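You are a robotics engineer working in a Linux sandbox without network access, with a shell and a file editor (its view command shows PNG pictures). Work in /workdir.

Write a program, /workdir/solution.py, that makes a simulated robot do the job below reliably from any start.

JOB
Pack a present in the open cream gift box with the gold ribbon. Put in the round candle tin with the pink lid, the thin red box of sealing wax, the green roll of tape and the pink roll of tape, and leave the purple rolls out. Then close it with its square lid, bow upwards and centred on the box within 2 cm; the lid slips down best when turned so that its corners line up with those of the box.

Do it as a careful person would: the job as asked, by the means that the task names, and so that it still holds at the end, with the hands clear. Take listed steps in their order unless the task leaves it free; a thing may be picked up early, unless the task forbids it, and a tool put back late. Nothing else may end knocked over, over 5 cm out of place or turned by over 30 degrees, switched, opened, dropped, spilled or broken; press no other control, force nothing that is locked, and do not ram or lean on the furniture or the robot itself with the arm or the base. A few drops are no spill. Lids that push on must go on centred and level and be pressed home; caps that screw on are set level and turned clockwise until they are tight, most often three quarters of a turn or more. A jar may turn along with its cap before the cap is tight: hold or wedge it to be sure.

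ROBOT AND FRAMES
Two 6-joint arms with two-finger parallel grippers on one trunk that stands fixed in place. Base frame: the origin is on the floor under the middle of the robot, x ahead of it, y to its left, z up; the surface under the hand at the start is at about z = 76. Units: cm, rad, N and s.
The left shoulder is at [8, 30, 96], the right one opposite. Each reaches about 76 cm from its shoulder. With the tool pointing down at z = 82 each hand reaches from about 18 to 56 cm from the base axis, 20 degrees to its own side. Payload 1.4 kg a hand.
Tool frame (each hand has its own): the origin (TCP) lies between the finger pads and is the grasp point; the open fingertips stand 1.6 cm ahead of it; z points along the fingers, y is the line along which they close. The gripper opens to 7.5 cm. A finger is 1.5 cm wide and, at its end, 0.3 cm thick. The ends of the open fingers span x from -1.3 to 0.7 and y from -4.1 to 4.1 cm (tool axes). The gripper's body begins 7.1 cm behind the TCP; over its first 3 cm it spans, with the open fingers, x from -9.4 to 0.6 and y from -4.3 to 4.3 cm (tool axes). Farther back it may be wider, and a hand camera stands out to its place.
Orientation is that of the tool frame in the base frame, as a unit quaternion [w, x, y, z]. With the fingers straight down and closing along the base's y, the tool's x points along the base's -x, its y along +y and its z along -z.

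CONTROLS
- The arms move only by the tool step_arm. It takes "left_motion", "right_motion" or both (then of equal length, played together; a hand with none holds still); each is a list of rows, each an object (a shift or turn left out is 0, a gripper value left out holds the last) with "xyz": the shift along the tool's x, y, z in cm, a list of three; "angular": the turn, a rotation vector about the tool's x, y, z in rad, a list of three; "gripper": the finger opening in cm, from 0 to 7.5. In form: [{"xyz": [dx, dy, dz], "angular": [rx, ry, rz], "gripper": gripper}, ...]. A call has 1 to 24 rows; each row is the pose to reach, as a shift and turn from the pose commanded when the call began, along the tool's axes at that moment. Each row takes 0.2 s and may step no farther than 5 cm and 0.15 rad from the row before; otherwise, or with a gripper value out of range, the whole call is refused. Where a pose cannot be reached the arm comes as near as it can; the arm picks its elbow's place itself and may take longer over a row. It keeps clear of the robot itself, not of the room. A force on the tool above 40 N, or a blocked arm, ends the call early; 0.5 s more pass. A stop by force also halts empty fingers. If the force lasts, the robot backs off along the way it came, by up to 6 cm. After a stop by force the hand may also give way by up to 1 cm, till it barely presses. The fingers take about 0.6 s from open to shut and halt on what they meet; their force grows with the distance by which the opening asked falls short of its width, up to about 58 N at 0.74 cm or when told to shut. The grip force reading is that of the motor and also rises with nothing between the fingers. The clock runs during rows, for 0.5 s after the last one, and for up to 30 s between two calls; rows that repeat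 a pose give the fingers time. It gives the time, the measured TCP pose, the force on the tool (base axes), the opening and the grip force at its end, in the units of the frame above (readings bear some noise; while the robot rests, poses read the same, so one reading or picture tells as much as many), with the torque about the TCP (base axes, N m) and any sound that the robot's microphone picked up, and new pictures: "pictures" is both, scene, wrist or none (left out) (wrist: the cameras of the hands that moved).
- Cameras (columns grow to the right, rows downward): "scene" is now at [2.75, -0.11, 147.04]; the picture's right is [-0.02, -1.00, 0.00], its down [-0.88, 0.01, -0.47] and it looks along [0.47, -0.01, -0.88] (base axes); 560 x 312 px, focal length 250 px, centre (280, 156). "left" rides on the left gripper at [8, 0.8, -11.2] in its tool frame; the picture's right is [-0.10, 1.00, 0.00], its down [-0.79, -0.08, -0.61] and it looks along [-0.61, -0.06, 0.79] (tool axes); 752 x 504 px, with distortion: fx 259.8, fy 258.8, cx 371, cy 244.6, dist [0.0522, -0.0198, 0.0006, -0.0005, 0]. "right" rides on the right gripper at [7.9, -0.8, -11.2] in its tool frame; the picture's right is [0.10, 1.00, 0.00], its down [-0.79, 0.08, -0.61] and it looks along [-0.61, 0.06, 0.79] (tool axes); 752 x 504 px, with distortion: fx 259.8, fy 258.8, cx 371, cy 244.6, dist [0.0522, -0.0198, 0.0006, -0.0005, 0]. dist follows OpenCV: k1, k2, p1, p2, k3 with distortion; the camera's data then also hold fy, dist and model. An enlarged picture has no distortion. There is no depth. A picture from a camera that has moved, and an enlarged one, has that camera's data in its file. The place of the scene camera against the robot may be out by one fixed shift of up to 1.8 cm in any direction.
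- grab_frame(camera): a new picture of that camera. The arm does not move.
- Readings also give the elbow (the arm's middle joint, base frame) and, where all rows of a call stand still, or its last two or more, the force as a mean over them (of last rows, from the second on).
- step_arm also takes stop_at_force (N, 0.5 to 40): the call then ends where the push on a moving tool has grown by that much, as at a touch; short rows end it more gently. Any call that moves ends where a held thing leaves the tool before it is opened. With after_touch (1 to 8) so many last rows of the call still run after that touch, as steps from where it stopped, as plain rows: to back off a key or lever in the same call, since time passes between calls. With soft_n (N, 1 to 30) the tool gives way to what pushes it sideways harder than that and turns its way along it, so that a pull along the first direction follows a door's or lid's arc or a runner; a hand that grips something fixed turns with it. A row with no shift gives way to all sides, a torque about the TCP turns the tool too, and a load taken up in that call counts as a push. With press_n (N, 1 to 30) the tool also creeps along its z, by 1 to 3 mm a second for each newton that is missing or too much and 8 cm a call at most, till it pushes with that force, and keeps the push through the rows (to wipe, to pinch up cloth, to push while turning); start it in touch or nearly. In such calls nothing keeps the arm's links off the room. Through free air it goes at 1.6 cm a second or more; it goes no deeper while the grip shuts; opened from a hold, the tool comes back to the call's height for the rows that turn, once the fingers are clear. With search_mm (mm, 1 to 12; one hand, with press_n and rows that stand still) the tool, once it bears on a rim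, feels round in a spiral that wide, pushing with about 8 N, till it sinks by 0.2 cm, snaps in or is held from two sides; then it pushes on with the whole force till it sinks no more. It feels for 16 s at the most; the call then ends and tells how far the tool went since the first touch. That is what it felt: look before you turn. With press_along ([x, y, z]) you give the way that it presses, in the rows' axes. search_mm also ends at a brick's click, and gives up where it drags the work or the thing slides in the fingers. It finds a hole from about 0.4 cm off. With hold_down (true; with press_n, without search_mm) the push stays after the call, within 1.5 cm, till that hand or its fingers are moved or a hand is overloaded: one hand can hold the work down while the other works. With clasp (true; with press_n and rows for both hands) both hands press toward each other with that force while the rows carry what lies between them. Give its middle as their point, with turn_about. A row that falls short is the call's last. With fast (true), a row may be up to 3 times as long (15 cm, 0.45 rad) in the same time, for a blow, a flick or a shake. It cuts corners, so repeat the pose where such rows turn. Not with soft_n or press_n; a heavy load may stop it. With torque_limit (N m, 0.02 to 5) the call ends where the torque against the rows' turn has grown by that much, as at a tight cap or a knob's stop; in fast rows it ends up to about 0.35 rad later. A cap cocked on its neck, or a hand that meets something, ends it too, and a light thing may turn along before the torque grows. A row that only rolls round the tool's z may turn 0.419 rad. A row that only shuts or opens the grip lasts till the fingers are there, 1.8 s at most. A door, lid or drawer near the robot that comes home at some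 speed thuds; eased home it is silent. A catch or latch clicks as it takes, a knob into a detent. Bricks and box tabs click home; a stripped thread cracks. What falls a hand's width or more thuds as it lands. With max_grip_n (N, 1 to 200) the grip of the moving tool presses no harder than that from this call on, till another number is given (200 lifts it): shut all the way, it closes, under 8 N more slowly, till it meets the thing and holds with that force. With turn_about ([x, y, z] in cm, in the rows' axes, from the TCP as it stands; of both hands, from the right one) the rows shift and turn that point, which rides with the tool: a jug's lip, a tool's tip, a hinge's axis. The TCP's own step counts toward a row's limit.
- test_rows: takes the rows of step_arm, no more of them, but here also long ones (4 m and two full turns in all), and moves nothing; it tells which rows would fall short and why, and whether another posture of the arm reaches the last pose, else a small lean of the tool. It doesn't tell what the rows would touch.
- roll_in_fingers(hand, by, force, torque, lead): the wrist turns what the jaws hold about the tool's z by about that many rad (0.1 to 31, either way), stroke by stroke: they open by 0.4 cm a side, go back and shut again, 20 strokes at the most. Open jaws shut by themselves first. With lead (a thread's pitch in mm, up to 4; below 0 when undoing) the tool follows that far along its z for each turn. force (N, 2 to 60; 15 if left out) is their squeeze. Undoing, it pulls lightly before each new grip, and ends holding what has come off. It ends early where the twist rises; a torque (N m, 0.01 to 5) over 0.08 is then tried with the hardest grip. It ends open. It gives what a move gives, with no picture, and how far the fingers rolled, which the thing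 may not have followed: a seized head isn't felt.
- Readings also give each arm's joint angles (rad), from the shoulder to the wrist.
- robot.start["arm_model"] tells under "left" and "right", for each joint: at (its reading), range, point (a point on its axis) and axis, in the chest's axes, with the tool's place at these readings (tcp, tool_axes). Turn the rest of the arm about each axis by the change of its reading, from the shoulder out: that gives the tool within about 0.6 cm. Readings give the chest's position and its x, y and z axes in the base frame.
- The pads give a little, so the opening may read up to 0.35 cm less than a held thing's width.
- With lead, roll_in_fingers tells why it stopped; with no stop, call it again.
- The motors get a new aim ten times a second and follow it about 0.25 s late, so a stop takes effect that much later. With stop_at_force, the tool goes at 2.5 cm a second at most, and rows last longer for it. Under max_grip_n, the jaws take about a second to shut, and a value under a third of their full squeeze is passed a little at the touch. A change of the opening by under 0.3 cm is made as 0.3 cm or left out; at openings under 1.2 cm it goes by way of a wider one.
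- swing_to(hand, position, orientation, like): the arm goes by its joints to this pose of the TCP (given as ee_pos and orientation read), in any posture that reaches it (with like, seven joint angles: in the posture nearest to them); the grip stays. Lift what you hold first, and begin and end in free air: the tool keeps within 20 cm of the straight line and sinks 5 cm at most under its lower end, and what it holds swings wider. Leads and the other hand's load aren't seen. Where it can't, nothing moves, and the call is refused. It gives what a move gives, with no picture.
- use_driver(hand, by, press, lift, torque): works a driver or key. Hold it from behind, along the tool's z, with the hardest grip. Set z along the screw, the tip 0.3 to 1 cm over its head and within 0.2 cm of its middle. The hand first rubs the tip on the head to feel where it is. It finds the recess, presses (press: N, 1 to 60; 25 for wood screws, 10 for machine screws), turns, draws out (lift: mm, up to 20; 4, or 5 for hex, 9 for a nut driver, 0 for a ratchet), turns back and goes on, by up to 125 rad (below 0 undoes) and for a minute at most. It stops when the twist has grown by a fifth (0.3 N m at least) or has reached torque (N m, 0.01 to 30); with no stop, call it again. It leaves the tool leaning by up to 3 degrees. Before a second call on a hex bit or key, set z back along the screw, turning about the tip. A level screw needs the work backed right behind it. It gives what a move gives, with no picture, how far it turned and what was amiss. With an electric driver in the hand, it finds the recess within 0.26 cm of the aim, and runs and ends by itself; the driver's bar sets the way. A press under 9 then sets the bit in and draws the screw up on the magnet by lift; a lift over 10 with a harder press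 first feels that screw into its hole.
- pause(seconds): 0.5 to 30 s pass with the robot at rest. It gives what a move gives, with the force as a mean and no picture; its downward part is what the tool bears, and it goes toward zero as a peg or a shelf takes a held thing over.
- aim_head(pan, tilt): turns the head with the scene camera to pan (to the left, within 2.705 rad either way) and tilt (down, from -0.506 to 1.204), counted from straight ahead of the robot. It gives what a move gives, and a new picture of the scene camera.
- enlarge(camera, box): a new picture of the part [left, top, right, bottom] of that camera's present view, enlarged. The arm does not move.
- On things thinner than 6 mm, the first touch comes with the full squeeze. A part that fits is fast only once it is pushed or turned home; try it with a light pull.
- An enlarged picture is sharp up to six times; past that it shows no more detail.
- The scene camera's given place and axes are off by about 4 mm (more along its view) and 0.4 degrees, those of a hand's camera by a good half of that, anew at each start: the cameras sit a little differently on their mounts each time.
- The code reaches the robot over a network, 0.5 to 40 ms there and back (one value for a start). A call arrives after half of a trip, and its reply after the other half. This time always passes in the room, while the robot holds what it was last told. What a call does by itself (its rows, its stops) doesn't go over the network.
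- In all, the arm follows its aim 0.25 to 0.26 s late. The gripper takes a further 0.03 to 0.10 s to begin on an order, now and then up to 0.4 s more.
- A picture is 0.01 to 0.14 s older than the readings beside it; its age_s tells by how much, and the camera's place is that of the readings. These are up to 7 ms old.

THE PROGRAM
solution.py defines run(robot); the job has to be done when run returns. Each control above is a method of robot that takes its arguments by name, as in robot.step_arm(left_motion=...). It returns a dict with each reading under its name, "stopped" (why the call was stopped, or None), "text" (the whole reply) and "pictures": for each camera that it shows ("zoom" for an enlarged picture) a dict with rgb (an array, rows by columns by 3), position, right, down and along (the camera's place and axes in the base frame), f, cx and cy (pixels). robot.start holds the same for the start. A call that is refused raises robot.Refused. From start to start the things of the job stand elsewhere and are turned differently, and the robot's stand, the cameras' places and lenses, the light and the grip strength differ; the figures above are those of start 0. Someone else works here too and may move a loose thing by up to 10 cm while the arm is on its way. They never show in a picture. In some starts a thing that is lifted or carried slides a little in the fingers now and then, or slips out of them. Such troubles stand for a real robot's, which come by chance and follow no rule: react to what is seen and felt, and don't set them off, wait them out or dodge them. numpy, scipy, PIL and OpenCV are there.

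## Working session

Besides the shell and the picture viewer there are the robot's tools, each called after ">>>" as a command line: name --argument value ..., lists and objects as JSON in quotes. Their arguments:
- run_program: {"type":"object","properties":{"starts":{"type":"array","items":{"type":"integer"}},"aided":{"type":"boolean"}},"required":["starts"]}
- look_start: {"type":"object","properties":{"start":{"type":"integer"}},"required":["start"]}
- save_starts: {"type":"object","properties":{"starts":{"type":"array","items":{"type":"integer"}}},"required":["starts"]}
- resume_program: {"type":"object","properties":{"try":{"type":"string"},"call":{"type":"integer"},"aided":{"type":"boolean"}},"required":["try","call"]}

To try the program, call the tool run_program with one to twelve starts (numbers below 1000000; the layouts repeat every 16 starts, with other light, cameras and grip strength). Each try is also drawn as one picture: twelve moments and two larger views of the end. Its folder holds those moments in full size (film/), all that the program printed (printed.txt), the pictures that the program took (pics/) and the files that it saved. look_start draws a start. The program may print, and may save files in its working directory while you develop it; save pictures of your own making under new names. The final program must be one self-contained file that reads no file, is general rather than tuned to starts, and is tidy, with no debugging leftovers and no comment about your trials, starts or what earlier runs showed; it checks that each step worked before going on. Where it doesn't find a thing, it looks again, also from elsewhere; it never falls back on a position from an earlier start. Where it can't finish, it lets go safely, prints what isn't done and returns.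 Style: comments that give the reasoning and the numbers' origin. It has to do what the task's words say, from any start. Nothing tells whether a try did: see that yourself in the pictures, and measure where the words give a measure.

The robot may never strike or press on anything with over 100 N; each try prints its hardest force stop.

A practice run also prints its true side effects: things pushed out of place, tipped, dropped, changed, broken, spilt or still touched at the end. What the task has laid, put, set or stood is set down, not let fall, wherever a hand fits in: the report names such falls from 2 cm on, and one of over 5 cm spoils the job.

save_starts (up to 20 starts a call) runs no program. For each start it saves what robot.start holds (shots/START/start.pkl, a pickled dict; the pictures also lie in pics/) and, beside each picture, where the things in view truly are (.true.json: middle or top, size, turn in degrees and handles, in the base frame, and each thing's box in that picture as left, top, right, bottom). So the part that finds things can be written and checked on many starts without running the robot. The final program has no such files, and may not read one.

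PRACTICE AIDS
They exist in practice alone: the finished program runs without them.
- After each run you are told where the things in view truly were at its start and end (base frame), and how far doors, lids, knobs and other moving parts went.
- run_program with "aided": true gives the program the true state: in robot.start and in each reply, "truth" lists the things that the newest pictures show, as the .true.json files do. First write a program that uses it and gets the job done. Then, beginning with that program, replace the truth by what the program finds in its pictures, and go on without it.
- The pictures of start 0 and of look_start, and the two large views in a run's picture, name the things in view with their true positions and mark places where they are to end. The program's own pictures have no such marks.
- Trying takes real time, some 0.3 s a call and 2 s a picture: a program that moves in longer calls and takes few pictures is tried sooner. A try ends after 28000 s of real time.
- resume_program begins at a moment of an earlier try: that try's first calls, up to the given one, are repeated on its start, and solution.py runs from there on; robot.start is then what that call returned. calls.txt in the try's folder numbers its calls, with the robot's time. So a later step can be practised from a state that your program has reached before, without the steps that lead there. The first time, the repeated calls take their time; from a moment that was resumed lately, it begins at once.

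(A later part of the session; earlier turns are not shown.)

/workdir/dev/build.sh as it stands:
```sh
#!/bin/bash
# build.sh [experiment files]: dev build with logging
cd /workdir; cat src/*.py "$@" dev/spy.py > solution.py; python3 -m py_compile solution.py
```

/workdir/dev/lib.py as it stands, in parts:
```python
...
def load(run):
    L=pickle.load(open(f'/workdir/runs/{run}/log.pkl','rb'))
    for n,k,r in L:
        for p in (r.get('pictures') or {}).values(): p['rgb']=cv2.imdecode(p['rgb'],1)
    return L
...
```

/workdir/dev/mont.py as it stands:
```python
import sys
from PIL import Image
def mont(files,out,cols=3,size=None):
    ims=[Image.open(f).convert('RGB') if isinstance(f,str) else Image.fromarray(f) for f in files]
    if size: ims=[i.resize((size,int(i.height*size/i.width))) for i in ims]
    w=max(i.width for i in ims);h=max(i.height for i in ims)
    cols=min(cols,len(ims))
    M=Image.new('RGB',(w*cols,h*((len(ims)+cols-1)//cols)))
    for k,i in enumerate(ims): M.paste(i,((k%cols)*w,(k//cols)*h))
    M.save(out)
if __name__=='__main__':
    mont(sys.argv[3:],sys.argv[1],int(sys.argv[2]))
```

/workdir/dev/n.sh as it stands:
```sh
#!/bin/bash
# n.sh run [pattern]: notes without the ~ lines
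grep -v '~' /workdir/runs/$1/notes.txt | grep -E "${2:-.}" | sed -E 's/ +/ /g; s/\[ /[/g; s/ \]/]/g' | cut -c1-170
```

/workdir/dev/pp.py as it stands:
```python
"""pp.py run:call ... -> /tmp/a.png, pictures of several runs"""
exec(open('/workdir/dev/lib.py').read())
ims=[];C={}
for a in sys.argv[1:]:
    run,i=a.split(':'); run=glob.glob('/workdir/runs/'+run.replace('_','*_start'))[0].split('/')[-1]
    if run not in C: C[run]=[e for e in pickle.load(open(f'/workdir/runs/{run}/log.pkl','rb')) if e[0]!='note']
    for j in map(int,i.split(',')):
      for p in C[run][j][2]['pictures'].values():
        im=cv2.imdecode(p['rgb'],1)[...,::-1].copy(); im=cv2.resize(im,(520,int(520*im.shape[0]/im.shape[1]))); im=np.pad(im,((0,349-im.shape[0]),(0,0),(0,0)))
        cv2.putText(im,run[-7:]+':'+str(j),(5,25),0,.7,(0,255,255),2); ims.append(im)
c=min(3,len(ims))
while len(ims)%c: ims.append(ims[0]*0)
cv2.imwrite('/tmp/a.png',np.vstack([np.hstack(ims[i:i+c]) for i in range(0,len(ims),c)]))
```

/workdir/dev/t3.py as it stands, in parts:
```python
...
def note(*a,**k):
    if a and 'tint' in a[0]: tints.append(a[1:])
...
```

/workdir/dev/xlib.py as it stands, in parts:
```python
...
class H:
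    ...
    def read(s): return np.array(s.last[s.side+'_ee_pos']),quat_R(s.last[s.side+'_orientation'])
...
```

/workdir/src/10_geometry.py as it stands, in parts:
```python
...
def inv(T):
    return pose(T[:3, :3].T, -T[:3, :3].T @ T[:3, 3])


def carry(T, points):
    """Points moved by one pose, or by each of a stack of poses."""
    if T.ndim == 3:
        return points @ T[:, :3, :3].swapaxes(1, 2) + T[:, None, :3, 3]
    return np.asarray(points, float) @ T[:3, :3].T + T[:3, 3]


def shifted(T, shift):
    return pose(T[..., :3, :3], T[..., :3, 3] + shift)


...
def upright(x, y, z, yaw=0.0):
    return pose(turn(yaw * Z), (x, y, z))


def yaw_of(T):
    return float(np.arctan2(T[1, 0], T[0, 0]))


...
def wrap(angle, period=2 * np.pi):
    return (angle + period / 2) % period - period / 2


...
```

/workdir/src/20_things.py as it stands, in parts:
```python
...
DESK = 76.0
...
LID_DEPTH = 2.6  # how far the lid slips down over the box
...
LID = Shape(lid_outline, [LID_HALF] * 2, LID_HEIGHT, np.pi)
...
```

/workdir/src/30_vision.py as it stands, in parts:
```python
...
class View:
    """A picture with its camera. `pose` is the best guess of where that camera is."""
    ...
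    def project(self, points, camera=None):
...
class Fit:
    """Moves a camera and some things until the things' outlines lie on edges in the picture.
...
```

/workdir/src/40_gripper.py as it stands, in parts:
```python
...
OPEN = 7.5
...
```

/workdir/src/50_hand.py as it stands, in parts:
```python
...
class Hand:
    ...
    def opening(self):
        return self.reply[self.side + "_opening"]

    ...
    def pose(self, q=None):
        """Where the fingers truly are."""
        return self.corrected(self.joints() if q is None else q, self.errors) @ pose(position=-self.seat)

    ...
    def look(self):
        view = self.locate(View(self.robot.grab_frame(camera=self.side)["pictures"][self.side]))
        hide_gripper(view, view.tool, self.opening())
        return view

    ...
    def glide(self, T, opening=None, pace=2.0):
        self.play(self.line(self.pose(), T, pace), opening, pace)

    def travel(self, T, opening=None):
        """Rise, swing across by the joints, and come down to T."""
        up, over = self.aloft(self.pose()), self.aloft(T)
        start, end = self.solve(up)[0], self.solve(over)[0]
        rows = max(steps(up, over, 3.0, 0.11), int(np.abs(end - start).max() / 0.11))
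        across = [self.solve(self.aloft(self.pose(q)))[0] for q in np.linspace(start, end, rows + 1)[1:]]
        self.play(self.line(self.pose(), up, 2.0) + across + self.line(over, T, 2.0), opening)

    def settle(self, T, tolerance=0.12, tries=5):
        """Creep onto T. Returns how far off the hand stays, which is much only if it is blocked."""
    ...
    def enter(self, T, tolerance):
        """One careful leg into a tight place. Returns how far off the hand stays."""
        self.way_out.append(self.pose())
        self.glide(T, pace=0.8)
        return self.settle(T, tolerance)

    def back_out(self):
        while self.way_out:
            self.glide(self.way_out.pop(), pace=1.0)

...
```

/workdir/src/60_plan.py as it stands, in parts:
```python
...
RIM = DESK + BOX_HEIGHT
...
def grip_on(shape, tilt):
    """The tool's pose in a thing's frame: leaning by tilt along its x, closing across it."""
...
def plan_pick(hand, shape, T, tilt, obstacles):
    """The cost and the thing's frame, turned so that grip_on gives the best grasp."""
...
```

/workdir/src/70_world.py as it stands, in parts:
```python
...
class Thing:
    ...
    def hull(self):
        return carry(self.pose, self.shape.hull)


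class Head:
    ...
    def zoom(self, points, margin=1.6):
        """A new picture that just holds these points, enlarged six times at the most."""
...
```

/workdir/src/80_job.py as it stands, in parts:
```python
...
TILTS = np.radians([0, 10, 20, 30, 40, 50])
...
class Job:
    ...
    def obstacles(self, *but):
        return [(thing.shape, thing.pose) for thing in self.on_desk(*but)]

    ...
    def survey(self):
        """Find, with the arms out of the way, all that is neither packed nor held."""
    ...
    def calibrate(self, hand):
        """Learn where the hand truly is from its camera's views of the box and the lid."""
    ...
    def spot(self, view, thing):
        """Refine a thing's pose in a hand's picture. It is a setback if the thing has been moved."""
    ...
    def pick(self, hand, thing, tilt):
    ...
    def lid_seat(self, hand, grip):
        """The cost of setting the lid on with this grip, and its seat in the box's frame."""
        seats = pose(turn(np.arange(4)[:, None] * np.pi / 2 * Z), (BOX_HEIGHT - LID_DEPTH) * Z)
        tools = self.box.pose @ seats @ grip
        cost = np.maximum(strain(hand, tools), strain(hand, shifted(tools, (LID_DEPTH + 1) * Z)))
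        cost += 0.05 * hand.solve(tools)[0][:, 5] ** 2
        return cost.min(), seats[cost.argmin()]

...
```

View /workdir/runs/017_start6/film.png

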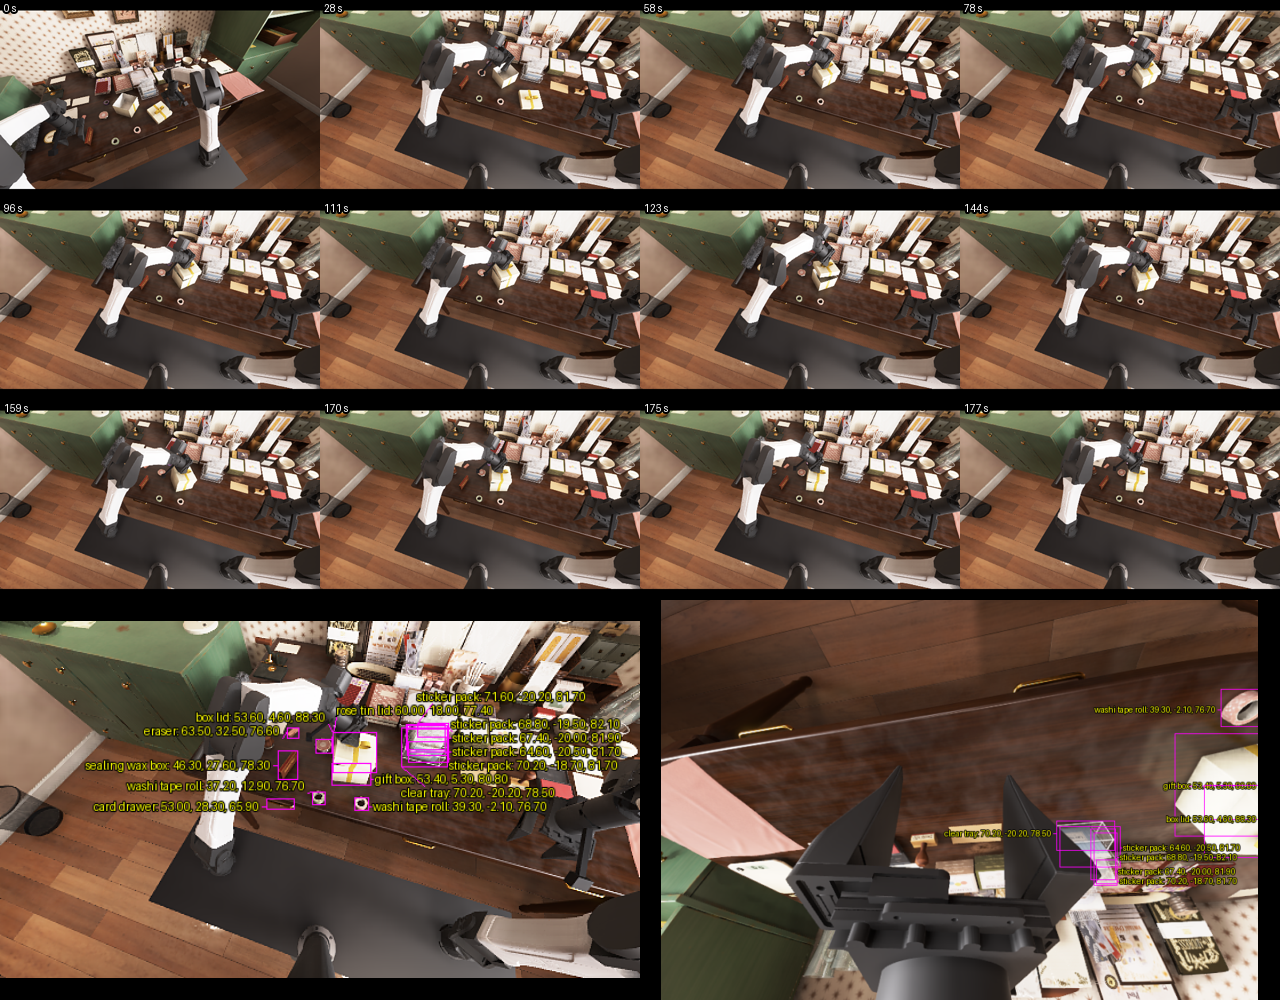

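```bash
cd /workdir && python3 dev/pp.py 017_6:25,28,32,38,42,50; grep '~sight lid' runs/017_start6/notes.txt | tail -12 | sed -E 's/ +/ /g'
```

```text
[6] ~sight lid [ 47.02 -20.75 75.64] 106.43 0.16 [1.] [1.] gold
[6] ~sight lid [ 47.01 -20.75 75.66] 16.43 0.1 [0.81] [1.] gold
[10] ~sight lid [ 47.06 -20.77 76.05] 106.47 0.05 [1.] [1.] gold
[10] ~sight lid [ 47.07 -20.78 76.05] 16.45 0.02 [0.81] [1.] gold
[28] ~sight lid [ 47.31 -21.13 76.18] 16.57 0.01 [0.57] [0.71] gold
[28] ~sight lid [ 47.27 -20.98 76.21] 106.66 0.13 [0.63] [0.75] gold
[28] ~sight lid [ 47.26 -20.97 76.21] 106.66 0.13 [0.63] [0.75] gold
[28] ~sight lid [ 47.26 -20.97 76.21] 106.65 0.13 [0.63] [0.75] gold
[32] ~sight lid [ 47.03 -20.98 76.37] 16.94 0.12 [0.57] [0.89] gold
[32] ~sight lid [ 47. -20.96 76.39] 106.97 0.08 [0.59] [0.89] gold
[32] ~sight lid [ 47.03 -20.99 76.37] 106.84 0.2 [0.58] [0.89] gold
[32] ~sight lid [ 47.03 -20.99 76.37] 106.84 0.2 [0.58] [0.89] gold
```

View /tmp/a.png

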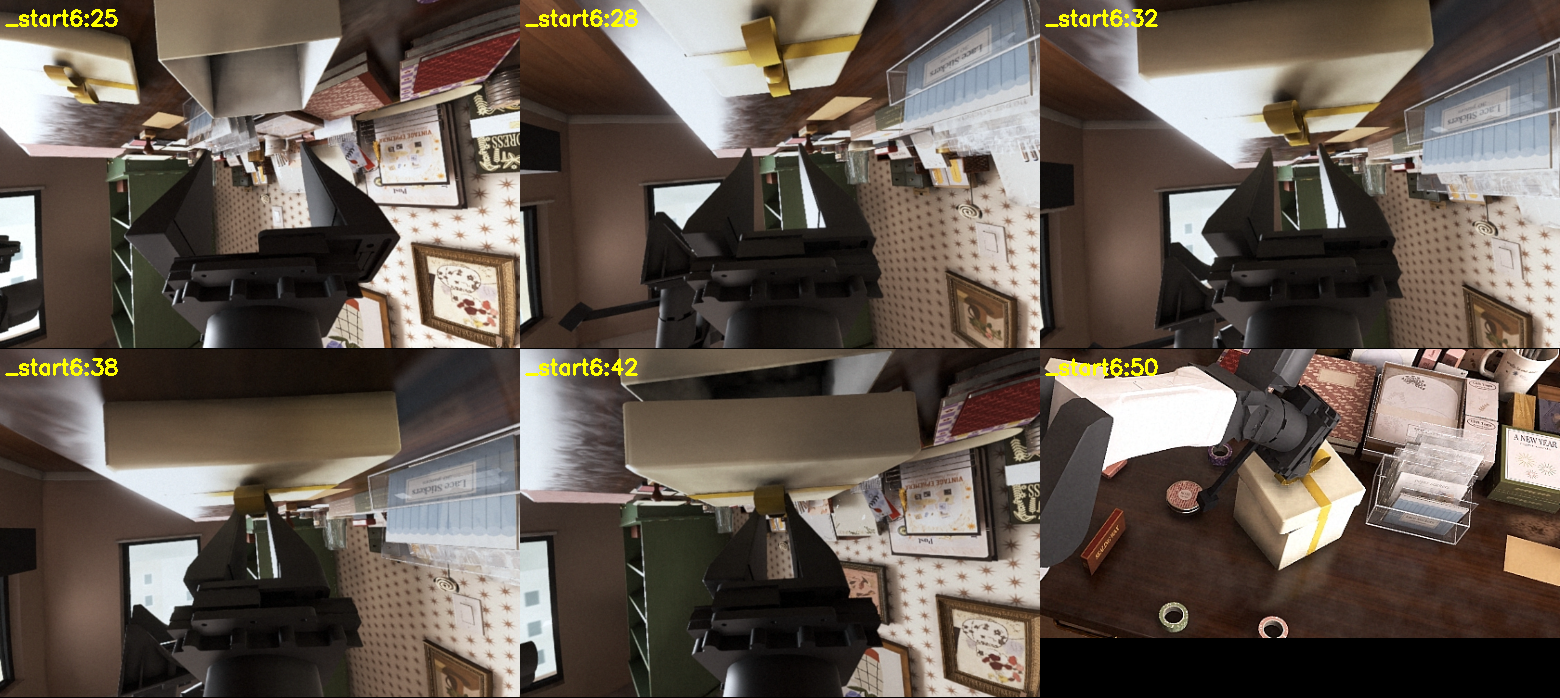

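```bash
cd /workdir && cat dev/ve.py | head -30; cat > /tmp/b.py <<'E'
exec(open('/workdir/dev/lib.py').read())
ims=[]
for run in ('016_start5','012_start0'):
    L=load(run); last=None
    for n,k,r in L:
        if n!='note':
            if r.get('pictures'): last=r
            continue
        if 'spot' in k and k['spot'][0]=='lid' or 'hold' in k and k['hold'][0]=='lid':
            p=list(last['pictures'].values())[0]
            if 'spot' in k:
                v=View(p); v.pose=k['spot'][2]; c=v.project(carry(k['spot'][1],np.array([[0,0,4.2]])))[0]
            else: c=np.array([371,215])
            x,y=c.astype(int); im=np.pad(p['rgb'],((100,100),(100,100),(0,0)))[y+100-70:y+100+70,x+100-90:x+100+90]
            ims.append(cv2.resize(im,None,fx=2.2,fy=2.2,interpolation=cv2.INTER_CUBIC))
    ims=ims[:4] if run=='016_start5' else ims[:8]
L=load('017_start6'); C=[e for e in L if e[0]!='note']
for i in (28,32,38,42):
    p=list(C[i][2]['pictures'].values())[0]; x,y=371,(100 if i==28 else 200)
    ims.append(cv2.resize(p['rgb'][y-70:y+70,x-90:x+90],None,fx=2.2,fy=2.2,interpolation=cv2.INTER_CUBIC))
while len(ims)%4: ims.append(ims[0]*0)
cv2.imwrite('/tmp/a.png',np.vstack([np.hstack(ims[i:i+4]) for i in range(0,len(ims),4)])[...,::-1])
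E
python3 /tmp/b.py
```

```text
exec(open('/workdir/dev/lib.py').read())
S=pickle.load(open('/tmp/set.pkl','rb'))
SHN={'candle tin':TIN,'sealing wax':WAX,'tape':TAPE,'lid':LID,'gift box':BOX}
def views():
    for run,i,d,th,held in S:
        v=View.__new__(View); v.__dict__=d; yield run,i,v,th,held
def cases():
  for run,i,v,th,held in views():
    box=[T for n,T in th if n=='gift box']
    for n,T in th:
        sh=SHN[n]; ray=v.pose[:3,3]-T[:3,3]-sh.height*Z; dist=np.linalg.norm(ray); el=np.degrees(np.arcsin(ray[2]/dist))
        inbox=T[2,3]>76.1
        if v.shows(v.project(carry(T,sh.hull))).mean()<.55 or dist>32 or el<15 or (inbox and (el<65 or held)): continue
        if box and sh is not BOX and not inbox and BOX.distance(carry(inv(box[0]),np.linspace(v.pose[:3,3],T[:3,3],30))).min()<sh.half[1]/2: continue
        yield run,i,v,n+('*' if inbox else ''),sh,T,el
if __name__=='__main__':
  rnd=np.random.default_rng(0)
  for REVERSED in (0,.35,.5,.7):
    R={}
    for run,i,v,n,sh,T,el in cases():
        f=Fit(v,[(sh,T,v.on_desk)]); R.setdefault(n,[]).append((f.support[0],np.linalg.norm((f.poses[0]-T)[:2,3]),*[Fit(v,[(sh,shifted(T,[3*np.cos(a),3*np.sin(a),0]),v.on_desk)]).support[0] for a in (1,4)]))
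    print(REVERSED)
    for n,r in sorted(R.items()): r=np.array(r); print('  %-13s'%n,len(r),'sup',np.percentile(r[:,0],[0,10,50]),'err',np.percentile(r[:,1],[50,90,100]),'false',np.percentile(r[:,2:],[50,90,100]))
```

View /tmp/a.png

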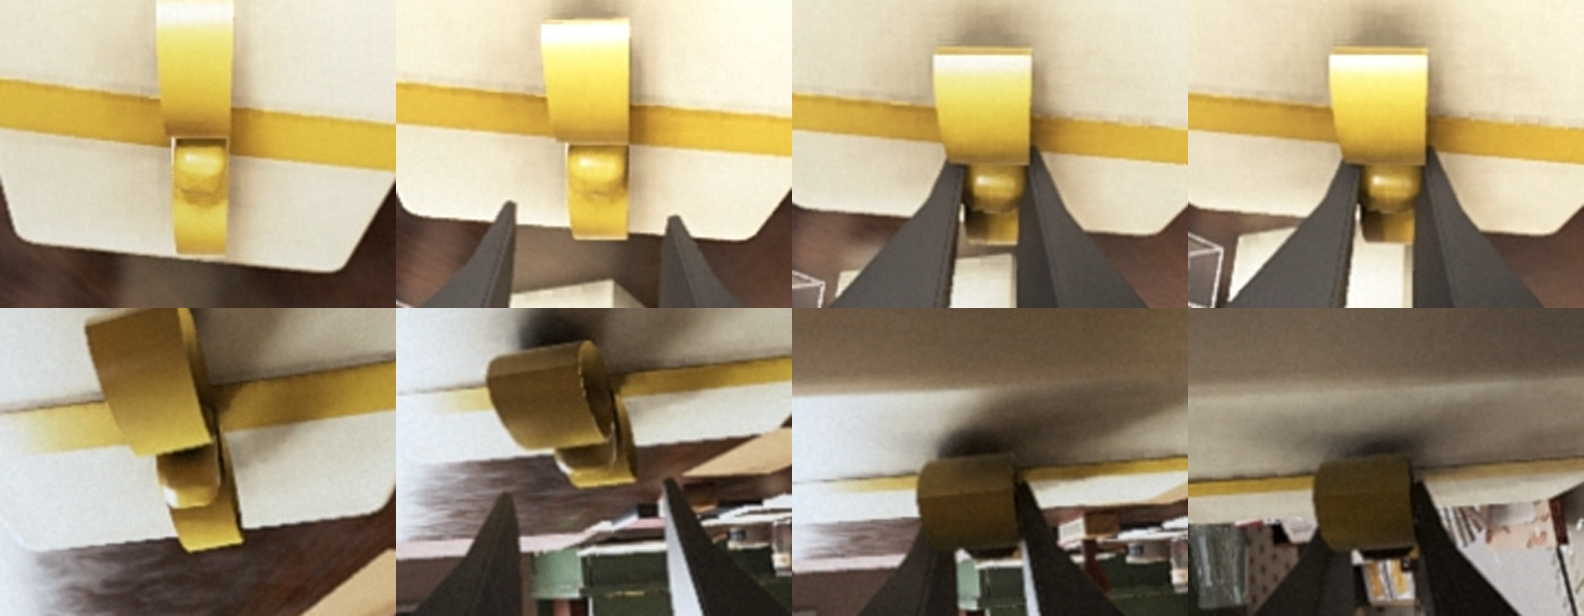

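```bash
cd /workdir && cat > dev/x_lid.py <<'E'

def _truth(job, hand):
    r = job.head.robot.grab_frame(camera="scene")
    t = {x['name']: x for x in r['truth']}
    return t.get('gift box'), t.get('box lid')
def _rel(job, hand, tag, miss=None):
    b, l = _truth(job, hand)
    note(tag, 'lid-box', np.array(l['centre']) - b['centre'], 'yaw', wrap(l['yaw'] - b['yaw'], 90), 'tilt', l['tilt'], b['tilt'], 'box', np.array(b['centre'][:2]), b['yaw'], 'miss', miss)
    return b, l
def _measure(hand):
    view = hand.look()
    view.pose = inv(view.tool) @ view.pose
    fit = max((Fit(view, [(LID, inv(hand.grip), np.array([0.5, 0.1, 0.5, 0.1, 0.15, 0.1]))], reach=reach) for reach in (0.4, 1.5)), key=merit)
    note('  hold', fit.step[6:9], np.degrees(fit.step[9:]), fit.support, fit.shown, hand.opening(), hold=(hand.load.name, hand.side, hand.grip, view.pose, view.tool, hand.opening()))
    return inv(fit.poses[0])
def run(robot):
    job = Job(robot)
    for _ in range(3):
      try:
        job.survey()
        cost, tilt, hand = min(((plan_pick(hand, LID, job.lid.pose, tilt, job.obstacles(job.lid))[0]
                                     + job.lid_seat(hand, grip_on(LID, tilt))[0] + 0.1 * tilt, tilt, hand)
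                                    for hand in job.hands for tilt in TILTS), key=lambda plan: plan[0])
        note('tilt', float(np.degrees(tilt)), hand.side)
        if not hand.calibrated: job.calibrate(hand)
        seat = job.lid_seat(hand, grip_on(LID, tilt))[1]
        T = job.box.pose @ shifted(seat, (LID_DEPTH + 3) * Z) @ grip_on(LID, tilt)
        hand.travel(shifted(T, 4 * np.cross(Z, T[:3, 1])), OPEN)
        job.spot(hand.look(), job.box)
        b0, _ = _truth(job, hand)
        job.pick(hand, job.lid, tilt)
        break
      except Setback as e:
        note('SETBACK', e); hand.back_out()
    seat = job.lid_seat(hand, hand.grip)[1]
    box0 = job.box.pose
    def tool(rise, off=np.zeros(3), yaw=0.):
        return shifted(job.box.pose @ shifted(seat, rise * Z + off) @ upright(0, 0, 0, yaw), 0) @ hand.grip
    hand.travel(tool(LID_DEPTH + 1.5))
    hand.grip = _measure(hand)
    note('box yaw', float(np.degrees(yaw_of(job.box.pose))))
    for dx, dy, yaw in TRIALS:
        off = np.array([dx, dy, 0]); yaw = np.radians(yaw)
        note('---', dx, dy, float(np.degrees(yaw)))
        hand.glide(tool(LID_DEPTH + 0.5, off, yaw=yaw)); hand.settle(tool(LID_DEPTH + 0.5, off, yaw=yaw), 0.08)
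        _rel(job, hand, 'above')
        job.head.zoom(np.vstack([job.box.hull(), job.box.hull() + 5 * Z]), 1.9)
        for rise in (LID_DEPTH - 0.8, 0.5):
            miss = hand.enter(tool(rise, off, yaw=yaw), 0.2)
            b, l = _rel(job, hand, 'down%.1f' % rise, miss)
            if miss[2] > 0.5 or l['tilt'] > 4: break
        _measure(hand)
        hand.way_out = []
        hand.glide(shifted(hand.pose(), (RIM + 1.8 - (hand.pose() @ inv(hand.grip))[2, 3]) * Z), pace=1)
        hand.grip = _measure(hand)
        b, l = _truth(job, hand)
        job.box.pose = upright(*(box0[:2, 3] + np.array(b['centre'][:2]) - b0['centre'][:2]), DESK, yaw_of(box0) + np.radians(b['yaw'] - b0['yaw']))
TRIALS = [(0, 0, 0), (0, .25, 0), (0, -.25, 0), (.35, 0, 0), (-.35, 0, 0), (0, 0, 2.5), (0, .7, 0)]
E
dev/build.sh dev/x_lid.py
```

```text
(no output)
```

>>> run_program --starts '[0,6,2,7]' --aided true

```text
start 0: the program ran to its end; ended at 107 s after 157 calls; force stops 0; side effects: gift box lid is still touched; picture: runs/018_start0/film.png
truly, at the start (base frame, cm): rose candle tin middle [55.0, 18.0, 76.8], turned -90.0 degrees; gift box middle [48.4, 0.8, 80.8], turned -90.0 degrees; sealing wax box middle [38.1, 16.7, 78.3], turned 61.0 degrees; washi tape roll middle [34.9, 1.8, 76.7], turned 8.0 degrees; washi tape roll middle [35.5, -7.0, 76.7], turned -22.0 degrees; box lid middle [42.1, -20.1, 78.6], turned -159.0 degrees; polishing block middle [50.0, 40.0, 78.6], turned -90.0 degrees; rose tin lid middle [55.0, 18.0, 77.4], turned -90.0 degrees; eraser middle [58.5, 32.5, 76.6], turned -20.0 degrees; sticker pack middle [59.6, -20.5, 81.7], turned -90.0 degrees; card drawer middle [48.0, 28.3, 65.9], slid to 0.0 (shut 0.0, open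 30.0); polish tin lid middle [50.0, 49.5, 78.3], turned -90.0 degrees; tape drawer middle [48.0, -26.0, 65.9], slid to 0.0 (shut 0.0, open 30.0); beeswax polish tin middle [50.0, 49.5, 77.3], turned -90.0 degrees; sticker pack middle [62.4, -20.0, 81.9], turned -90.0 degrees; kraft card middle [60.0, -42.0, 76.0], turned -93.0 degrees
truly, at the end (base frame, cm): rose candle tin middle [55.0, 18.0, 76.8], turned -90.0 degrees; gift box middle [46.8, 0.0, 80.8], turned -88.0 degrees; sealing wax box middle [38.1, 16.7, 78.3], turned 61.0 degrees; washi tape roll middle [34.9, 1.8, 76.7], turned 8.0 degrees; washi tape roll middle [35.5, -7.0, 76.7], turned -22.0 degrees; box lid middle [46.5, 1.0, 88.7], turned -178.0 degrees; rose tin lid middle [55.0, 18.0, 77.4], turned -90.0 degrees; sticker pack middle [59.6, -20.5, 81.7], turned -90.0 degrees; polishing block middle [50.0, 40.0, 78.6], turned -90.0 degrees; polish tin lid middle [50.0, 49.5, 78.3], turned -90.0 degrees; sticker pack middle [62.4, -20.0, 81.9], turned -90.0 degrees; sticker pack middle [63.8, -19.5, 82.1], turned -90.0 degrees; beeswax polish tin middle [50.0, 49.5, 77.3], turned -90.0 degrees; washi tape roll middle [67.0, 15.0, 76.7], turned -90.0 degrees; sticker pack middle [65.2, -18.7, 81.7], turned -90.0 degrees; sticker pack middle [66.6, -20.2, 81.7], turned -90.0 degrees
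truly, parts that move: card drawer slides from 0 (shut) to 300 (open) mm: 0 at the start, 0 to 0 on the way, 0 at the end; tape drawer slides from 0 (shut) to 300 (open) mm: 0 at the start, 0 to 0 on the way, 0 at the end

start 6: the program ran to its end; ended at 117 s after 171 calls; force stops 0; side effects: gift box was pushed out of place; gift box lid is still touched; picture: runs/018_start6/film.png
truly, at the start (base frame, cm): rose candle tin middle [60.0, 18.0, 76.8], turned -90.0 degrees; gift box middle [59.9, 0.0, 80.8], turned 138.0 degrees; sealing wax box middle [46.3, 27.6, 78.3], turned -101.0 degrees; washi tape roll middle [37.2, 12.9, 76.7], turned -71.0 degrees; washi tape roll middle [39.3, -2.1, 76.7], turned -13.0 degrees; box lid middle [46.9, -21.5, 78.6], turned -74.0 degrees; rose tin lid middle [60.0, 18.0, 77.4], turned -90.0 degrees; card drawer middle [53.0, 28.3, 65.9], slid to 0.0 (shut 0.0, open 30.0); tape drawer middle [53.0, -26.0, 65.9], slid to 0.0 (shut 0.0, open 30.0); polish tin lid middle [55.0, 49.5, 78.3], turned -90.0 degrees; eraser middle [63.5, 32.5, 76.6], turned -20.0 degrees; beeswax polish tin middle [55.0, 49.5, 77.3], turned -90.0 degrees; sticker pack middle [64.6, -20.5, 81.7], turned -90.0 degrees; sticker pack middle [67.4, -20.0, 81.9], turned -90.0 degrees; kraft card middle [65.0, -42.0, 76.0], turned -93.0 degrees; sticker pack middle [68.8, -19.5, 82.1], turned -90.0 degrees
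truly, at the end (base frame, cm): rose candle tin middle [60.0, 18.0, 76.8], turned -90.0 degrees; gift box middle [54.7, 3.2, 80.8], turned 145.0 degrees; sealing wax box middle [46.3, 27.6, 78.3], turned -101.0 degrees; washi tape roll middle [37.2, 12.9, 76.7], turned -71.0 degrees; washi tape roll middle [39.3, -2.1, 76.7], turned -13.0 degrees; box lid middle [55.8, 2.5, 87.0], turned -35.0 degrees; rose tin lid middle [60.0, 18.0, 77.4], turned -90.0 degrees; washi tape roll middle [72.0, 15.0, 76.7], turned -90.0 degrees; sticker pack middle [64.6, -20.5, 81.7], turned -90.0 degrees; sticker pack middle [67.4, -20.0, 81.9], turned -90.0 degrees; sticker pack middle [68.8, -19.5, 82.1], turned -90.0 degrees; sticker pack middle [70.2, -18.7, 81.7], turned -90.0 degrees; sticker pack middle [71.6, -20.2, 81.7], turned -90.0 degrees; clear tray middle [70.2, -20.2, 78.5], turned -90.0 degrees; sticker pack middle [74.5, -20.5, 81.9], turned -90.0 degrees; sticker pack middle [73.2, -21.8, 82.5], turned -90.0 degrees
truly, parts that move: card drawer slides from 0 (shut) to 300 (open) mm: 0 at the start, 0 to 0 on the way, 0 at the end; tape drawer slides from 0 (shut) to 300 (open) mm: 0 at the start, 0 to 0 on the way, 0 at the end

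start 2: the program ran to its end; ended at 141 s after 172 calls; force stops 0; side effects: gift box was pushed out of place; gift box lid is still touched; picture: runs/018_start2/film.png
truly, at the start (base frame, cm): rose candle tin middle [50.0, 18.0, 76.8], turned -90.0 degrees; gift box middle [49.2, 0.3, 80.8], turned -152.0 degrees; sealing wax box middle [27.0, 26.1, 78.3], turned -154.0 degrees; washi tape roll middle [28.4, 11.6, 76.7], turned 37.0 degrees; washi tape roll middle [27.0, -2.1, 76.7], turned 34.0 degrees; box lid middle [32.8, -21.7, 78.6], turned 82.0 degrees; polishing block middle [45.0, 40.0, 78.6], turned -90.0 degrees; eraser middle [53.5, 32.5, 76.6], turned -20.0 degrees; sticker pack middle [54.6, -20.5, 81.7], turned -90.0 degrees; rose tin lid middle [50.0, 18.0, 77.4], turned -90.0 degrees; sticker pack middle [57.4, -20.0, 81.9], turned -90.0 degrees; polish tin lid middle [45.0, 49.5, 78.3], turned -90.0 degrees; sticker pack middle [58.8, -19.5, 82.1], turned -90.0 degrees; card drawer middle [43.0, 28.3, 65.9], slid to 0.0 (shut 0.0, open 30.0); kraft card middle [55.0, -42.0, 76.0], turned -93.0 degrees; tape drawer middle [43.0, -26.0, 65.9], slid to 0.0 (shut 0.0, open 30.0)
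truly, at the end (base frame, cm): rose candle tin middle [50.0, 18.0, 76.8], turned -90.0 degrees; gift box middle [43.4, 7.1, 80.8], turned -146.0 degrees; sealing wax box middle [27.0, 26.1, 78.3], turned -154.0 degrees; washi tape roll middle [28.4, 11.6, 76.7], turned 37.0 degrees; washi tape roll middle [27.0, -2.1, 76.7], turned 34.0 degrees; box lid middle [44.1, 6.3, 89.4], turned 124.0 degrees; rose tin lid middle [50.0, 18.0, 77.4], turned -90.0 degrees; washi tape roll middle [62.0, 15.0, 76.7], turned -90.0 degrees; sticker pack middle [54.6, -20.5, 81.7], turned -90.0 degrees; sticker pack middle [57.4, -20.0, 81.9], turned -90.0 degrees; sticker pack middle [58.8, -19.5, 82.1], turned -90.0 degrees; sticker pack middle [60.2, -18.7, 81.7], turned -90.0 degrees; eraser middle [53.5, 32.5, 76.6], turned -20.0 degrees; kraft card middle [55.0, -42.0, 76.0], turned -93.0 degrees; wooden rubber stamp middle [54.0, -55.0, 79.9], turned -90.0 degrees; sticker pack middle [61.6, -20.2, 81.7], turned -90.0 degrees
truly, parts that move: card drawer slides from 0 (shut) to 300 (open) mm: 0 at the start, 0 to 0 on the way, 0 at the end; tape drawer slides from 0 (shut) to 300 (open) mm: 0 at the start, 0 to 0 on the way, 0 at the end

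start 7: the program ran to its end; ended at 140 s after 184 calls; force stops 0; side effects: gift box lid is still touched; picture: runs/018_start7/film.png
truly, at the start (base frame, cm): rose candle tin middle [50.0, 13.0, 76.8], turned -90.0 degrees; gift box middle [42.5, -10.0, 80.8], turned -29.0 degrees; sealing wax box middle [29.0, 8.9, 78.3], turned -34.0 degrees; washi tape roll middle [38.2, 7.0, 76.7], turned -78.0 degrees; washi tape roll middle [27.1, -14.2, 76.7], turned -3.0 degrees; box lid middle [35.8, -30.4, 78.6], turned 90.0 degrees; polishing block middle [45.0, 35.0, 78.6], turned -90.0 degrees; sticker pack middle [54.6, -25.5, 81.7], turned -90.0 degrees; polish tin lid middle [45.0, 44.5, 78.3], turned -90.0 degrees; eraser middle [53.5, 27.5, 76.6], turned -20.0 degrees; beeswax polish tin middle [45.0, 44.5, 77.3], turned -90.0 degrees; sticker pack middle [57.4, -25.0, 81.9], turned -90.0 degrees; sticker pack middle [58.8, -24.5, 82.1], turned -90.0 degrees; sticker pack middle [60.2, -23.7, 81.7], turned -90.0 degrees; rose tin lid middle [50.0, 13.0, 77.4], turned -90.0 degrees; tape drawer middle [43.0, -31.0, 65.9], slid to 0.0 (shut 0.0, open 30.0)
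truly, at the end (base frame, cm): rose candle tin middle [50.0, 13.0, 76.8], turned -90.0 degrees; gift box middle [40.4, -11.2, 80.8], turned -26.0 degrees; sealing wax box middle [29.0, 8.9, 78.3], turned -34.0 degrees; washi tape roll middle [38.2, 7.0, 76.7], turned -78.0 degrees; washi tape roll middle [27.1, -14.2, 76.7], turned -3.0 degrees; box lid middle [40.6, -11.0, 89.4], turned 64.0 degrees; sticker pack middle [54.6, -25.5, 81.7], turned -90.0 degrees; polish tin lid middle [45.0, 44.5, 78.3], turned -90.0 degrees; sticker pack middle [57.4, -25.0, 81.9], turned -90.0 degrees; polishing block middle [45.0, 35.0, 78.6], turned -90.0 degrees; beeswax polish tin middle [45.0, 44.5, 77.3], turned -90.0 degrees; sticker pack middle [58.8, -24.5, 82.1], turned -90.0 degrees; sticker pack middle [60.2, -23.7, 81.7], turned -90.0 degrees; duster middle [48.5, 57.5, 80.6], turned 0.0 degrees; sticker pack middle [61.6, -25.2, 81.7], turned -90.0 degrees; clear tray middle [60.2, -25.2, 78.5], turned -90.0 degrees
truly, parts that move: tape drawer slides from 0 (shut) to 300 (open) mm: 0 at the start, 0 to 0 on the way, 0 at the end
```

```bash
cd /workdir && for s in 0 6 2 7; do echo == $s; dev/n.sh 018_start$s 'tilt|---|above|down|hold|STOP|SETB|box yaw' | sed -E 's/lid-box//; s/miss None//; s/^\[[0-9]+\] //; s/ box \[/ B[/' | cut -c1-110 | head -$([ $s = 0 -o $s = 7 ] && echo 48 || echo 30); done
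```

```text
== 0
tilt 30. right
hold [0.04 0.03 -0.1] [1.34 -0.1 1.83] [0.91] [0.9] 1.77
hold [0.08 -0.05 -0.07] [0.9 -1.42 1.02] [0.85] [0.9] 1.58
hold [0.07 -0.05 -0.07] [0.89 -1.45 0.81] [0.79] [0.9] 1.58
box yaw 0.04
--- 0 0 0.
above  [0. 0.1 7.9] yaw 0. tilt 0 0 B[48.4 0.8] -90. 
down1.8  [0.3 0.3 7.4] yaw 1. tilt 0 0 B[48.4 0.8] -90. miss [0.23 0.14 0.51]
hold [0.11 -0.06 -0.06] [0.47 1.2 -0.55] [0.7] [0.91] 1.58
hold [0.1 -0.06 -0.05] [0.39 1.08 -0.57] [0.72] [0.91] 1.58
--- 0 0.25 0.
above  [0.1 0.3 8.] yaw 0. tilt 0 0 B[48. 0.6] -90. 
down1.8  [0.1 0.4 7.1] yaw 0. tilt 2 0 B[48. 0.6] -90. miss [0.1 0.02 0.34]
down0.5  [0.1 0.6 6.6] yaw 0. tilt 6 0 B[48.2 0.5] -90. miss [0.32 0.14 0.97]
hold [0.3 -0.15 -0.54] [9.24 4.3 -2.25] [0.51] [0.91] 1.73
hold [0.02 0.01 -0.07] [-0.27 0.11 -0.17] [0.74] [0.91] 1.56
--- 0 -0.25 0.
above  [0. -0.1 7.8] yaw 0. tilt 0 0 B[48.2 0.4] -90. 
down1.8  [0. -0.1 6.8] yaw 0. tilt 1 0 B[48.2 0.4] -90. miss [-0.04 -0.06 0.11]
down0.5  [0. -0.1 5.5] yaw 0. tilt 0 0 B[48.2 0.4] -90. miss [0. -0.06 0.12]
hold [0.01 0.03 -0.01] [-0.38 -0.14 0.15] [0.72] [0.91] 1.56
hold [-0.01 0.03 -0.] [-0.4 -0.08 0.15] [0.81] [0.91] 1.56
--- 0.35 0 0.
above  [0.4 0.1 7.9] yaw 0. tilt 0 0 B[48. 0.2] -90. 
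down1.8  [0.5 0. 6.7] yaw 1. tilt 5 1 B[47.9 0.3] -90. miss [0.08 0.11 0.15]
hold [0.42 0.02 -0.23] [-0.12 5.53 -0.21] [0.67] [0.92] 1.56
hold [0.43 0.03 -0.24] [-0.15 5.66 -0.02] [0.85] [0.92] 1.56
--- -0.35 0 0.
above  [0.1 0. 7.9] yaw 0. tilt 0 0 B[47.2 0.2] -90. 
down1.8  [0.1 0.1 6.3] yaw 0. tilt 0 0 B[47.3 0.2] -90. miss [0.05 0.08 -0.19]
down0.5  [0. 0.1 5.4] yaw 0. tilt 0 0 B[47.4 0.2] -90. miss [0.08 -0.08 0.07]
hold [-0.01 -0. 0.01] [0.03 -0.12 0.02] [0.68] [0.92] 1.56
hold [-0. 0. 0.] [-0.02 -0.09 0.03] [0.84] [0.92] 1.56
--- 0 0 2.5
above  [0. 0.2 7.9] yaw 3. tilt 0 0 B[47.3 0.2] -90. 
down1.8  [0.2 0.4 7.3] yaw 3. tilt 0 0 B[47.3 0.2] -90. miss [0.19 0.12 0.52]
hold [0.07 -0.04 -0.04] [0.63 0.96 -0.4] [0.7] [0.93] 1.56
hold [0.06 -0.03 -0.03] [0.62 0.7 -0.32] [0.67] [0.92] 1.56
--- 0 0.7 0.
above  [0.1 1. 8.2] yaw 0. tilt 0 0 B[46.9 0.1] -88. 
down1.8  [0.2 1.1 7.4] yaw 0. tilt 0 0 B[47. 0.1] -88. miss [0.26 0.16 0.54]
hold [0.08 -0.04 -0.05] [0.41 1.05 -0.33] [0.7] [0.93] 1.58
hold [0.06 -0.01 -0.03] [0.1 0.71 -0.04] [0.73] [0.93] 1.56
== 6
tilt 50. left
hold [0.05 0.01 -0.16] [-0.57 -0.38 0.59] [0.45] [0.95] 1.73
hold [-0.11 -0.04 0.12] [4.66 -0.46 4.2] [0.71] [0.94] 1.73
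hold [-0.1 -0.04 0.08] [5.46 -0.41 4.44] [0.89] [0.94] 1.73
box yaw 48.43
--- 0 0 0.
above  [0. 0.1 8.] yaw 1. tilt 0 0 B[59.9 0.] 138. 
down1.8  [0.4 -0.1 7.4] yaw 0. tilt 0 0 B[59.9 0.] 138. miss [0.31 -0.3 0.48]
down0.5  [1.2 -0.6 7.4] yaw -1. tilt 1 0 B[59.9 0.] 138. miss [1.12 -0.61 1.64]
hold [0.71 -0.01 -0.82] [1.09 5.09 -0.18] [0.81] [0.96] 1.7
hold [0.26 0. -0.41] [4.76 4.62 0.4] [0.74] [0.95] 1.7
--- 0 0.25 0.
above  [-0.2 0. 7.7] yaw 3. tilt 2 0 B[59.9 0.] 138. 
down1.8  [-0.1 -0.2 7.1] yaw 1. tilt 3 0 B[60.2 -0.1] 140. miss [0.3 -0.13 0.38]
down0.5  [-0.1 -0.1 5.1] yaw 0. tilt 2 0 B[60. 0.1] 142. miss [0.04 -0.1 -0.18]
hold [-0.01 -0.01 0.19] [-3.19 0.08 -0.05] [0.78] [0.95] 1.7
hold [-0. -0.02 0.15] [-3.06 0.09 -0.05] [0.82] [0.94] 1.7
--- 0 -0.25 0.
above  [0.3 -0.3 8.2] yaw 1. tilt 0 0 B[59.2 0.4] 142. 
down1.8  [0.5 -0.3 6.5] yaw 1. tilt 6 2 B[59. 0.5] 142. miss [0.19 -0.13 0.1]
hold [-0.39 0.01 -0.34] [-0.04 0.18 -0.14] [0.56] [0.94] 1.7
hold [0.01 -0. -0.39] [-3.47 3.43 -0.43] [0.7] [0.96] 1.7
--- 0.35 0 0.
above  [0.3 0.1 7.7] yaw -2. tilt 3 0 B[58.4 0.9] 142. 
down1.8  [0.4 -0.3 6.8] yaw -1. tilt 6 0 B[58.5 1.1] 142. miss [0.3 -0.17 0.34]
hold [-0.47 0. -0.41] [3.45 -1.18 0.45] [0.98] [0.95] 1.7
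hold [-0.46 0. -0.46] [3.14 -1.24 0.37] [0.89] [0.95] 1.7
--- -0.35 0 0.
above  [0.4 -0.5 7.] yaw 0. tilt 9 0 B[57.2 1.8] 142. 
down1.8  [0.6 -0.6 6.1] yaw -1. tilt 12 0 B[57.2 1.8] 142. miss [0.29 -0.12 0.33]
== 2
tilt 40. left
SETBACK the lid has been moved
tilt 30. left
hold [-0.11 0.09 -0.14] [1.29 -0.82 2.1] [0.72] [0.9] 1.8
hold [-0.12 0.08 -0.16] [1.7 -1. 2.15] [0.76] [0.9] 1.8
hold [-0.06 0.01 -0.1] [2.12 -1.49 3.13] [0.63] [0.9] 1.61
box yaw 28.3
--- 0 0 0.
above  [-0.1 0.1 7.9] yaw 0. tilt 1 0 B[49.2 0.3] -152. 
down1.8  [0.2 -0.2 5.7] yaw 0. tilt 5 0 B[48.5 0.9] -150. miss [-0.37 0.16 -0.85]
hold [0.33 0.03 -0.12] [-1.21 4. -1.14] [0.79] [0.91] 1.56
hold [0.34 0.03 -0.11] [-1.17 4.04 -1.13] [0.8] [0.91] 1.56
--- 0 0.25 0.
above  [-0.1 0.2 8.] yaw 0. tilt 0 0 B[48.3 1.1] -150. 
down1.8  [-0.1 0.1 6.6] yaw 0. tilt 0 0 B[48.3 1.2] -150. miss [-0.01 -0.08 -0.05]
down0.5  [0. 0.1 5.4] yaw 0. tilt 0 0 B[48.2 1.2] -149. miss [0.07 0.1 -0.03]
hold [-0.05 -0.03 0.03] [0.38 -0.64 -0.41] [0.79] [0.91] 1.56
hold [-0.05 -0.02 0.02] [0.42 -0.73 -0.45] [0.67] [0.91] 1.56
--- 0 -0.25 0.
above  [0.2 -0.3 8.1] yaw 0. tilt 0 0 B[47.8 1.4] -149. 
down1.8  [0.3 -0.4 6.8] yaw 1. tilt 5 1 B[47.8 1.5] -149. miss [0.16 -0.18 0.12]
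hold [0.43 -0.03 -0.19] [-0.04 5.57 -0.32] [0.75] [0.93] 1.56
hold [0.43 -0.03 -0.19] [-0.12 5.55 -0.27] [0.8] [0.93] 1.56
--- 0.35 0 0.
above  [0.1 0. 8.] yaw 0. tilt 1 0 B[47.5 2.1] -148. 
down1.8  [0. -0.1 7.] yaw 0. tilt 0 0 B[47.6 2.1] -148. miss [-0.02 0.01 0.22]
down0.5  [0. 0. 5.4] yaw 0. tilt 1 0 B[47.6 2.1] -148. miss [-0.01 0.06 0.01]
hold [0. -0. -0.01] [-0.04 0.05 0.02] [0.84] [0.93] 1.56
hold [-0. -0.01 -0.] [-0.12 -0.05 0.03] [0.68] [0.93] 1.56
--- -0.35 0 0.
== 7
tilt 20. right
hold [0. 0.1 0.1] [0.07 0.06 1.24] [0.94] [0.87] 1.77
hold [0.01 0.09 0.09] [0.08 0.01 1.36] [0.92] [0.87] 1.77
hold [0.01 0.08 0.09] [0.25 0.05 1.46] [0.84] [0.87] 1.77
box yaw 60.81
--- 0 0 0.
above  [0.1 0.1 8.1] yaw 0. tilt 0 0 B[42.5 -10.] -29. 
down1.8  [0.1 0. 6.5] yaw -1. tilt 0 0 B[42.5 -10.] -29. miss [0.04 -0.02 -0.13]
down0.5  [0. 0. 5.2] yaw 0. tilt 0 0 B[42.5 -10.] -29. miss [0.01 -0.06 -0.19]
hold [0.02 0. -0.01] [0.15 0.01 0.09] [0.72] [0.87] 1.77
hold [0.02 -0. -0.01] [0.22 0. 0.18] [0.74] [0.87] 1.74
--- 0 0.25 0.
above  [-0.2 0.2 7.9] yaw 0. tilt 0 0 B[42.4 -10.1] -29. 
down1.8  [-0.1 0. 6.5] yaw 0. tilt 0 0 B[42.4 -10.] -30. miss [0.02 0.08 -0.15]
down0.5  [-0.1 0. 5.3] yaw 0. tilt 1 0 B[42.4 -10.] -30. miss [-0.07 0.02 -0.08]
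hold [-0. -0.05 0.] [0.6 0.08 0.49] [0.73] [0.87] 1.74
hold [-0. -0.05 0.] [0.6 0.05 0.52] [0.75] [0.87] 1.74
--- 0 -0.25 0.
above  [0.3 -0.1 8.] yaw 0. tilt 0 0 B[42.2 -10.1] -30. 
down1.8  [0.6 0.1 7.3] yaw -1. tilt 0 0 B[42.2 -10.1] -30. miss [0.22 0.17 0.47]
down0.5  [0.6 0. 7.4] yaw -1. tilt 1 0 B[42.3 -10.] -30. miss [0.42 0.31 1.34]
hold [0.15 0.11 -0.4] [-1.31 2.3 1.05] [0.71] [0.87] 1.77
hold [0.15 0.08 -0.41] [-0.83 2.21 1.18] [0.75] [0.87] 1.77
--- 0.35 0 0.
above  [0.2 0.2 8.1] yaw -1. tilt 0 0 B[42.3 -10.1] -30. 
down1.8  [0.6 0.4 7.3] yaw -1. tilt 0 0 B[42.3 -10.1] -30. miss [0.28 0.1 0.47]
down0.5  [0.7 0.4 7.4] yaw -1. tilt 0 0 B[42.3 -10.] -30. miss [0.39 0.29 1.5]
hold [0.14 0.1 -0.21] [-1.07 2.18 1.21] [0.9] [0.87] 1.77
hold [0.12 -0.07 -0.21] [1.02 1.65 2.32] [0.8] [0.86] 1.71
--- -0.35 0 0.
above  [-0.1 -0.2 7.9] yaw 0. tilt 1 0 B[42.3 -10.] -30. 
down1.8  [0.1 0.1 5.8] yaw 0. tilt 2 0 B[41.7 -10.8] -27. miss [-0.34 -0.29 -0.77]
down0.5  [0. 0.1 5.2] yaw 0. tilt 0 0 B[42. -10.6] -27. miss [-0.16 -0.05 -0.12]
hold [0.09 -0. -0.02] [-1.03 -0.07 -2.8] [0.72] [0.88] 1.62
hold [0.09 -0. -0.02] [-1. -0.09 -2.85] [0.91] [0.88] 1.62
--- 0 0 2.5
above  [0. 0. 8.1] yaw 2. tilt 0 0 B[42. -10.6] -27. 
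down1.8  [0.3 0.2 7.3] yaw 3. tilt 0 0 B[42. -10.6] -27. miss [0.19 0.07 0.46]
down0.5  [0.3 0.2 7.4] yaw 3. tilt 0 0 B[42.1 -10.5] -27. miss [0.33 0.16 1.63]
hold [0.16 0.08 -0.09] [-1.28 1.68 -0.58] [0.76] [0.88] 1.59
hold [0.16 0.01 -0.07] [-0.73 1.47 -1.51] [0.77] [0.89] 1.57
--- 0 0.7 0.
above  [-0.3 0.3 7.9] yaw 0. tilt 0 0 B[41.6 -10.7] -26. 
down1.8  [0. 0.3 6.3] yaw 0. tilt 7 3 B[41.4 -10.9] -26. miss [0.09 -0. -0.07]
hold [0.51 0.03 -0.24] [-0.44 6.64 -0.26] [0.75] [0.89] 1.57
hold [0.52 0.02 -0.24] [-0.35 6.61 -0.36] [0.9] [0.89] 1.57
```

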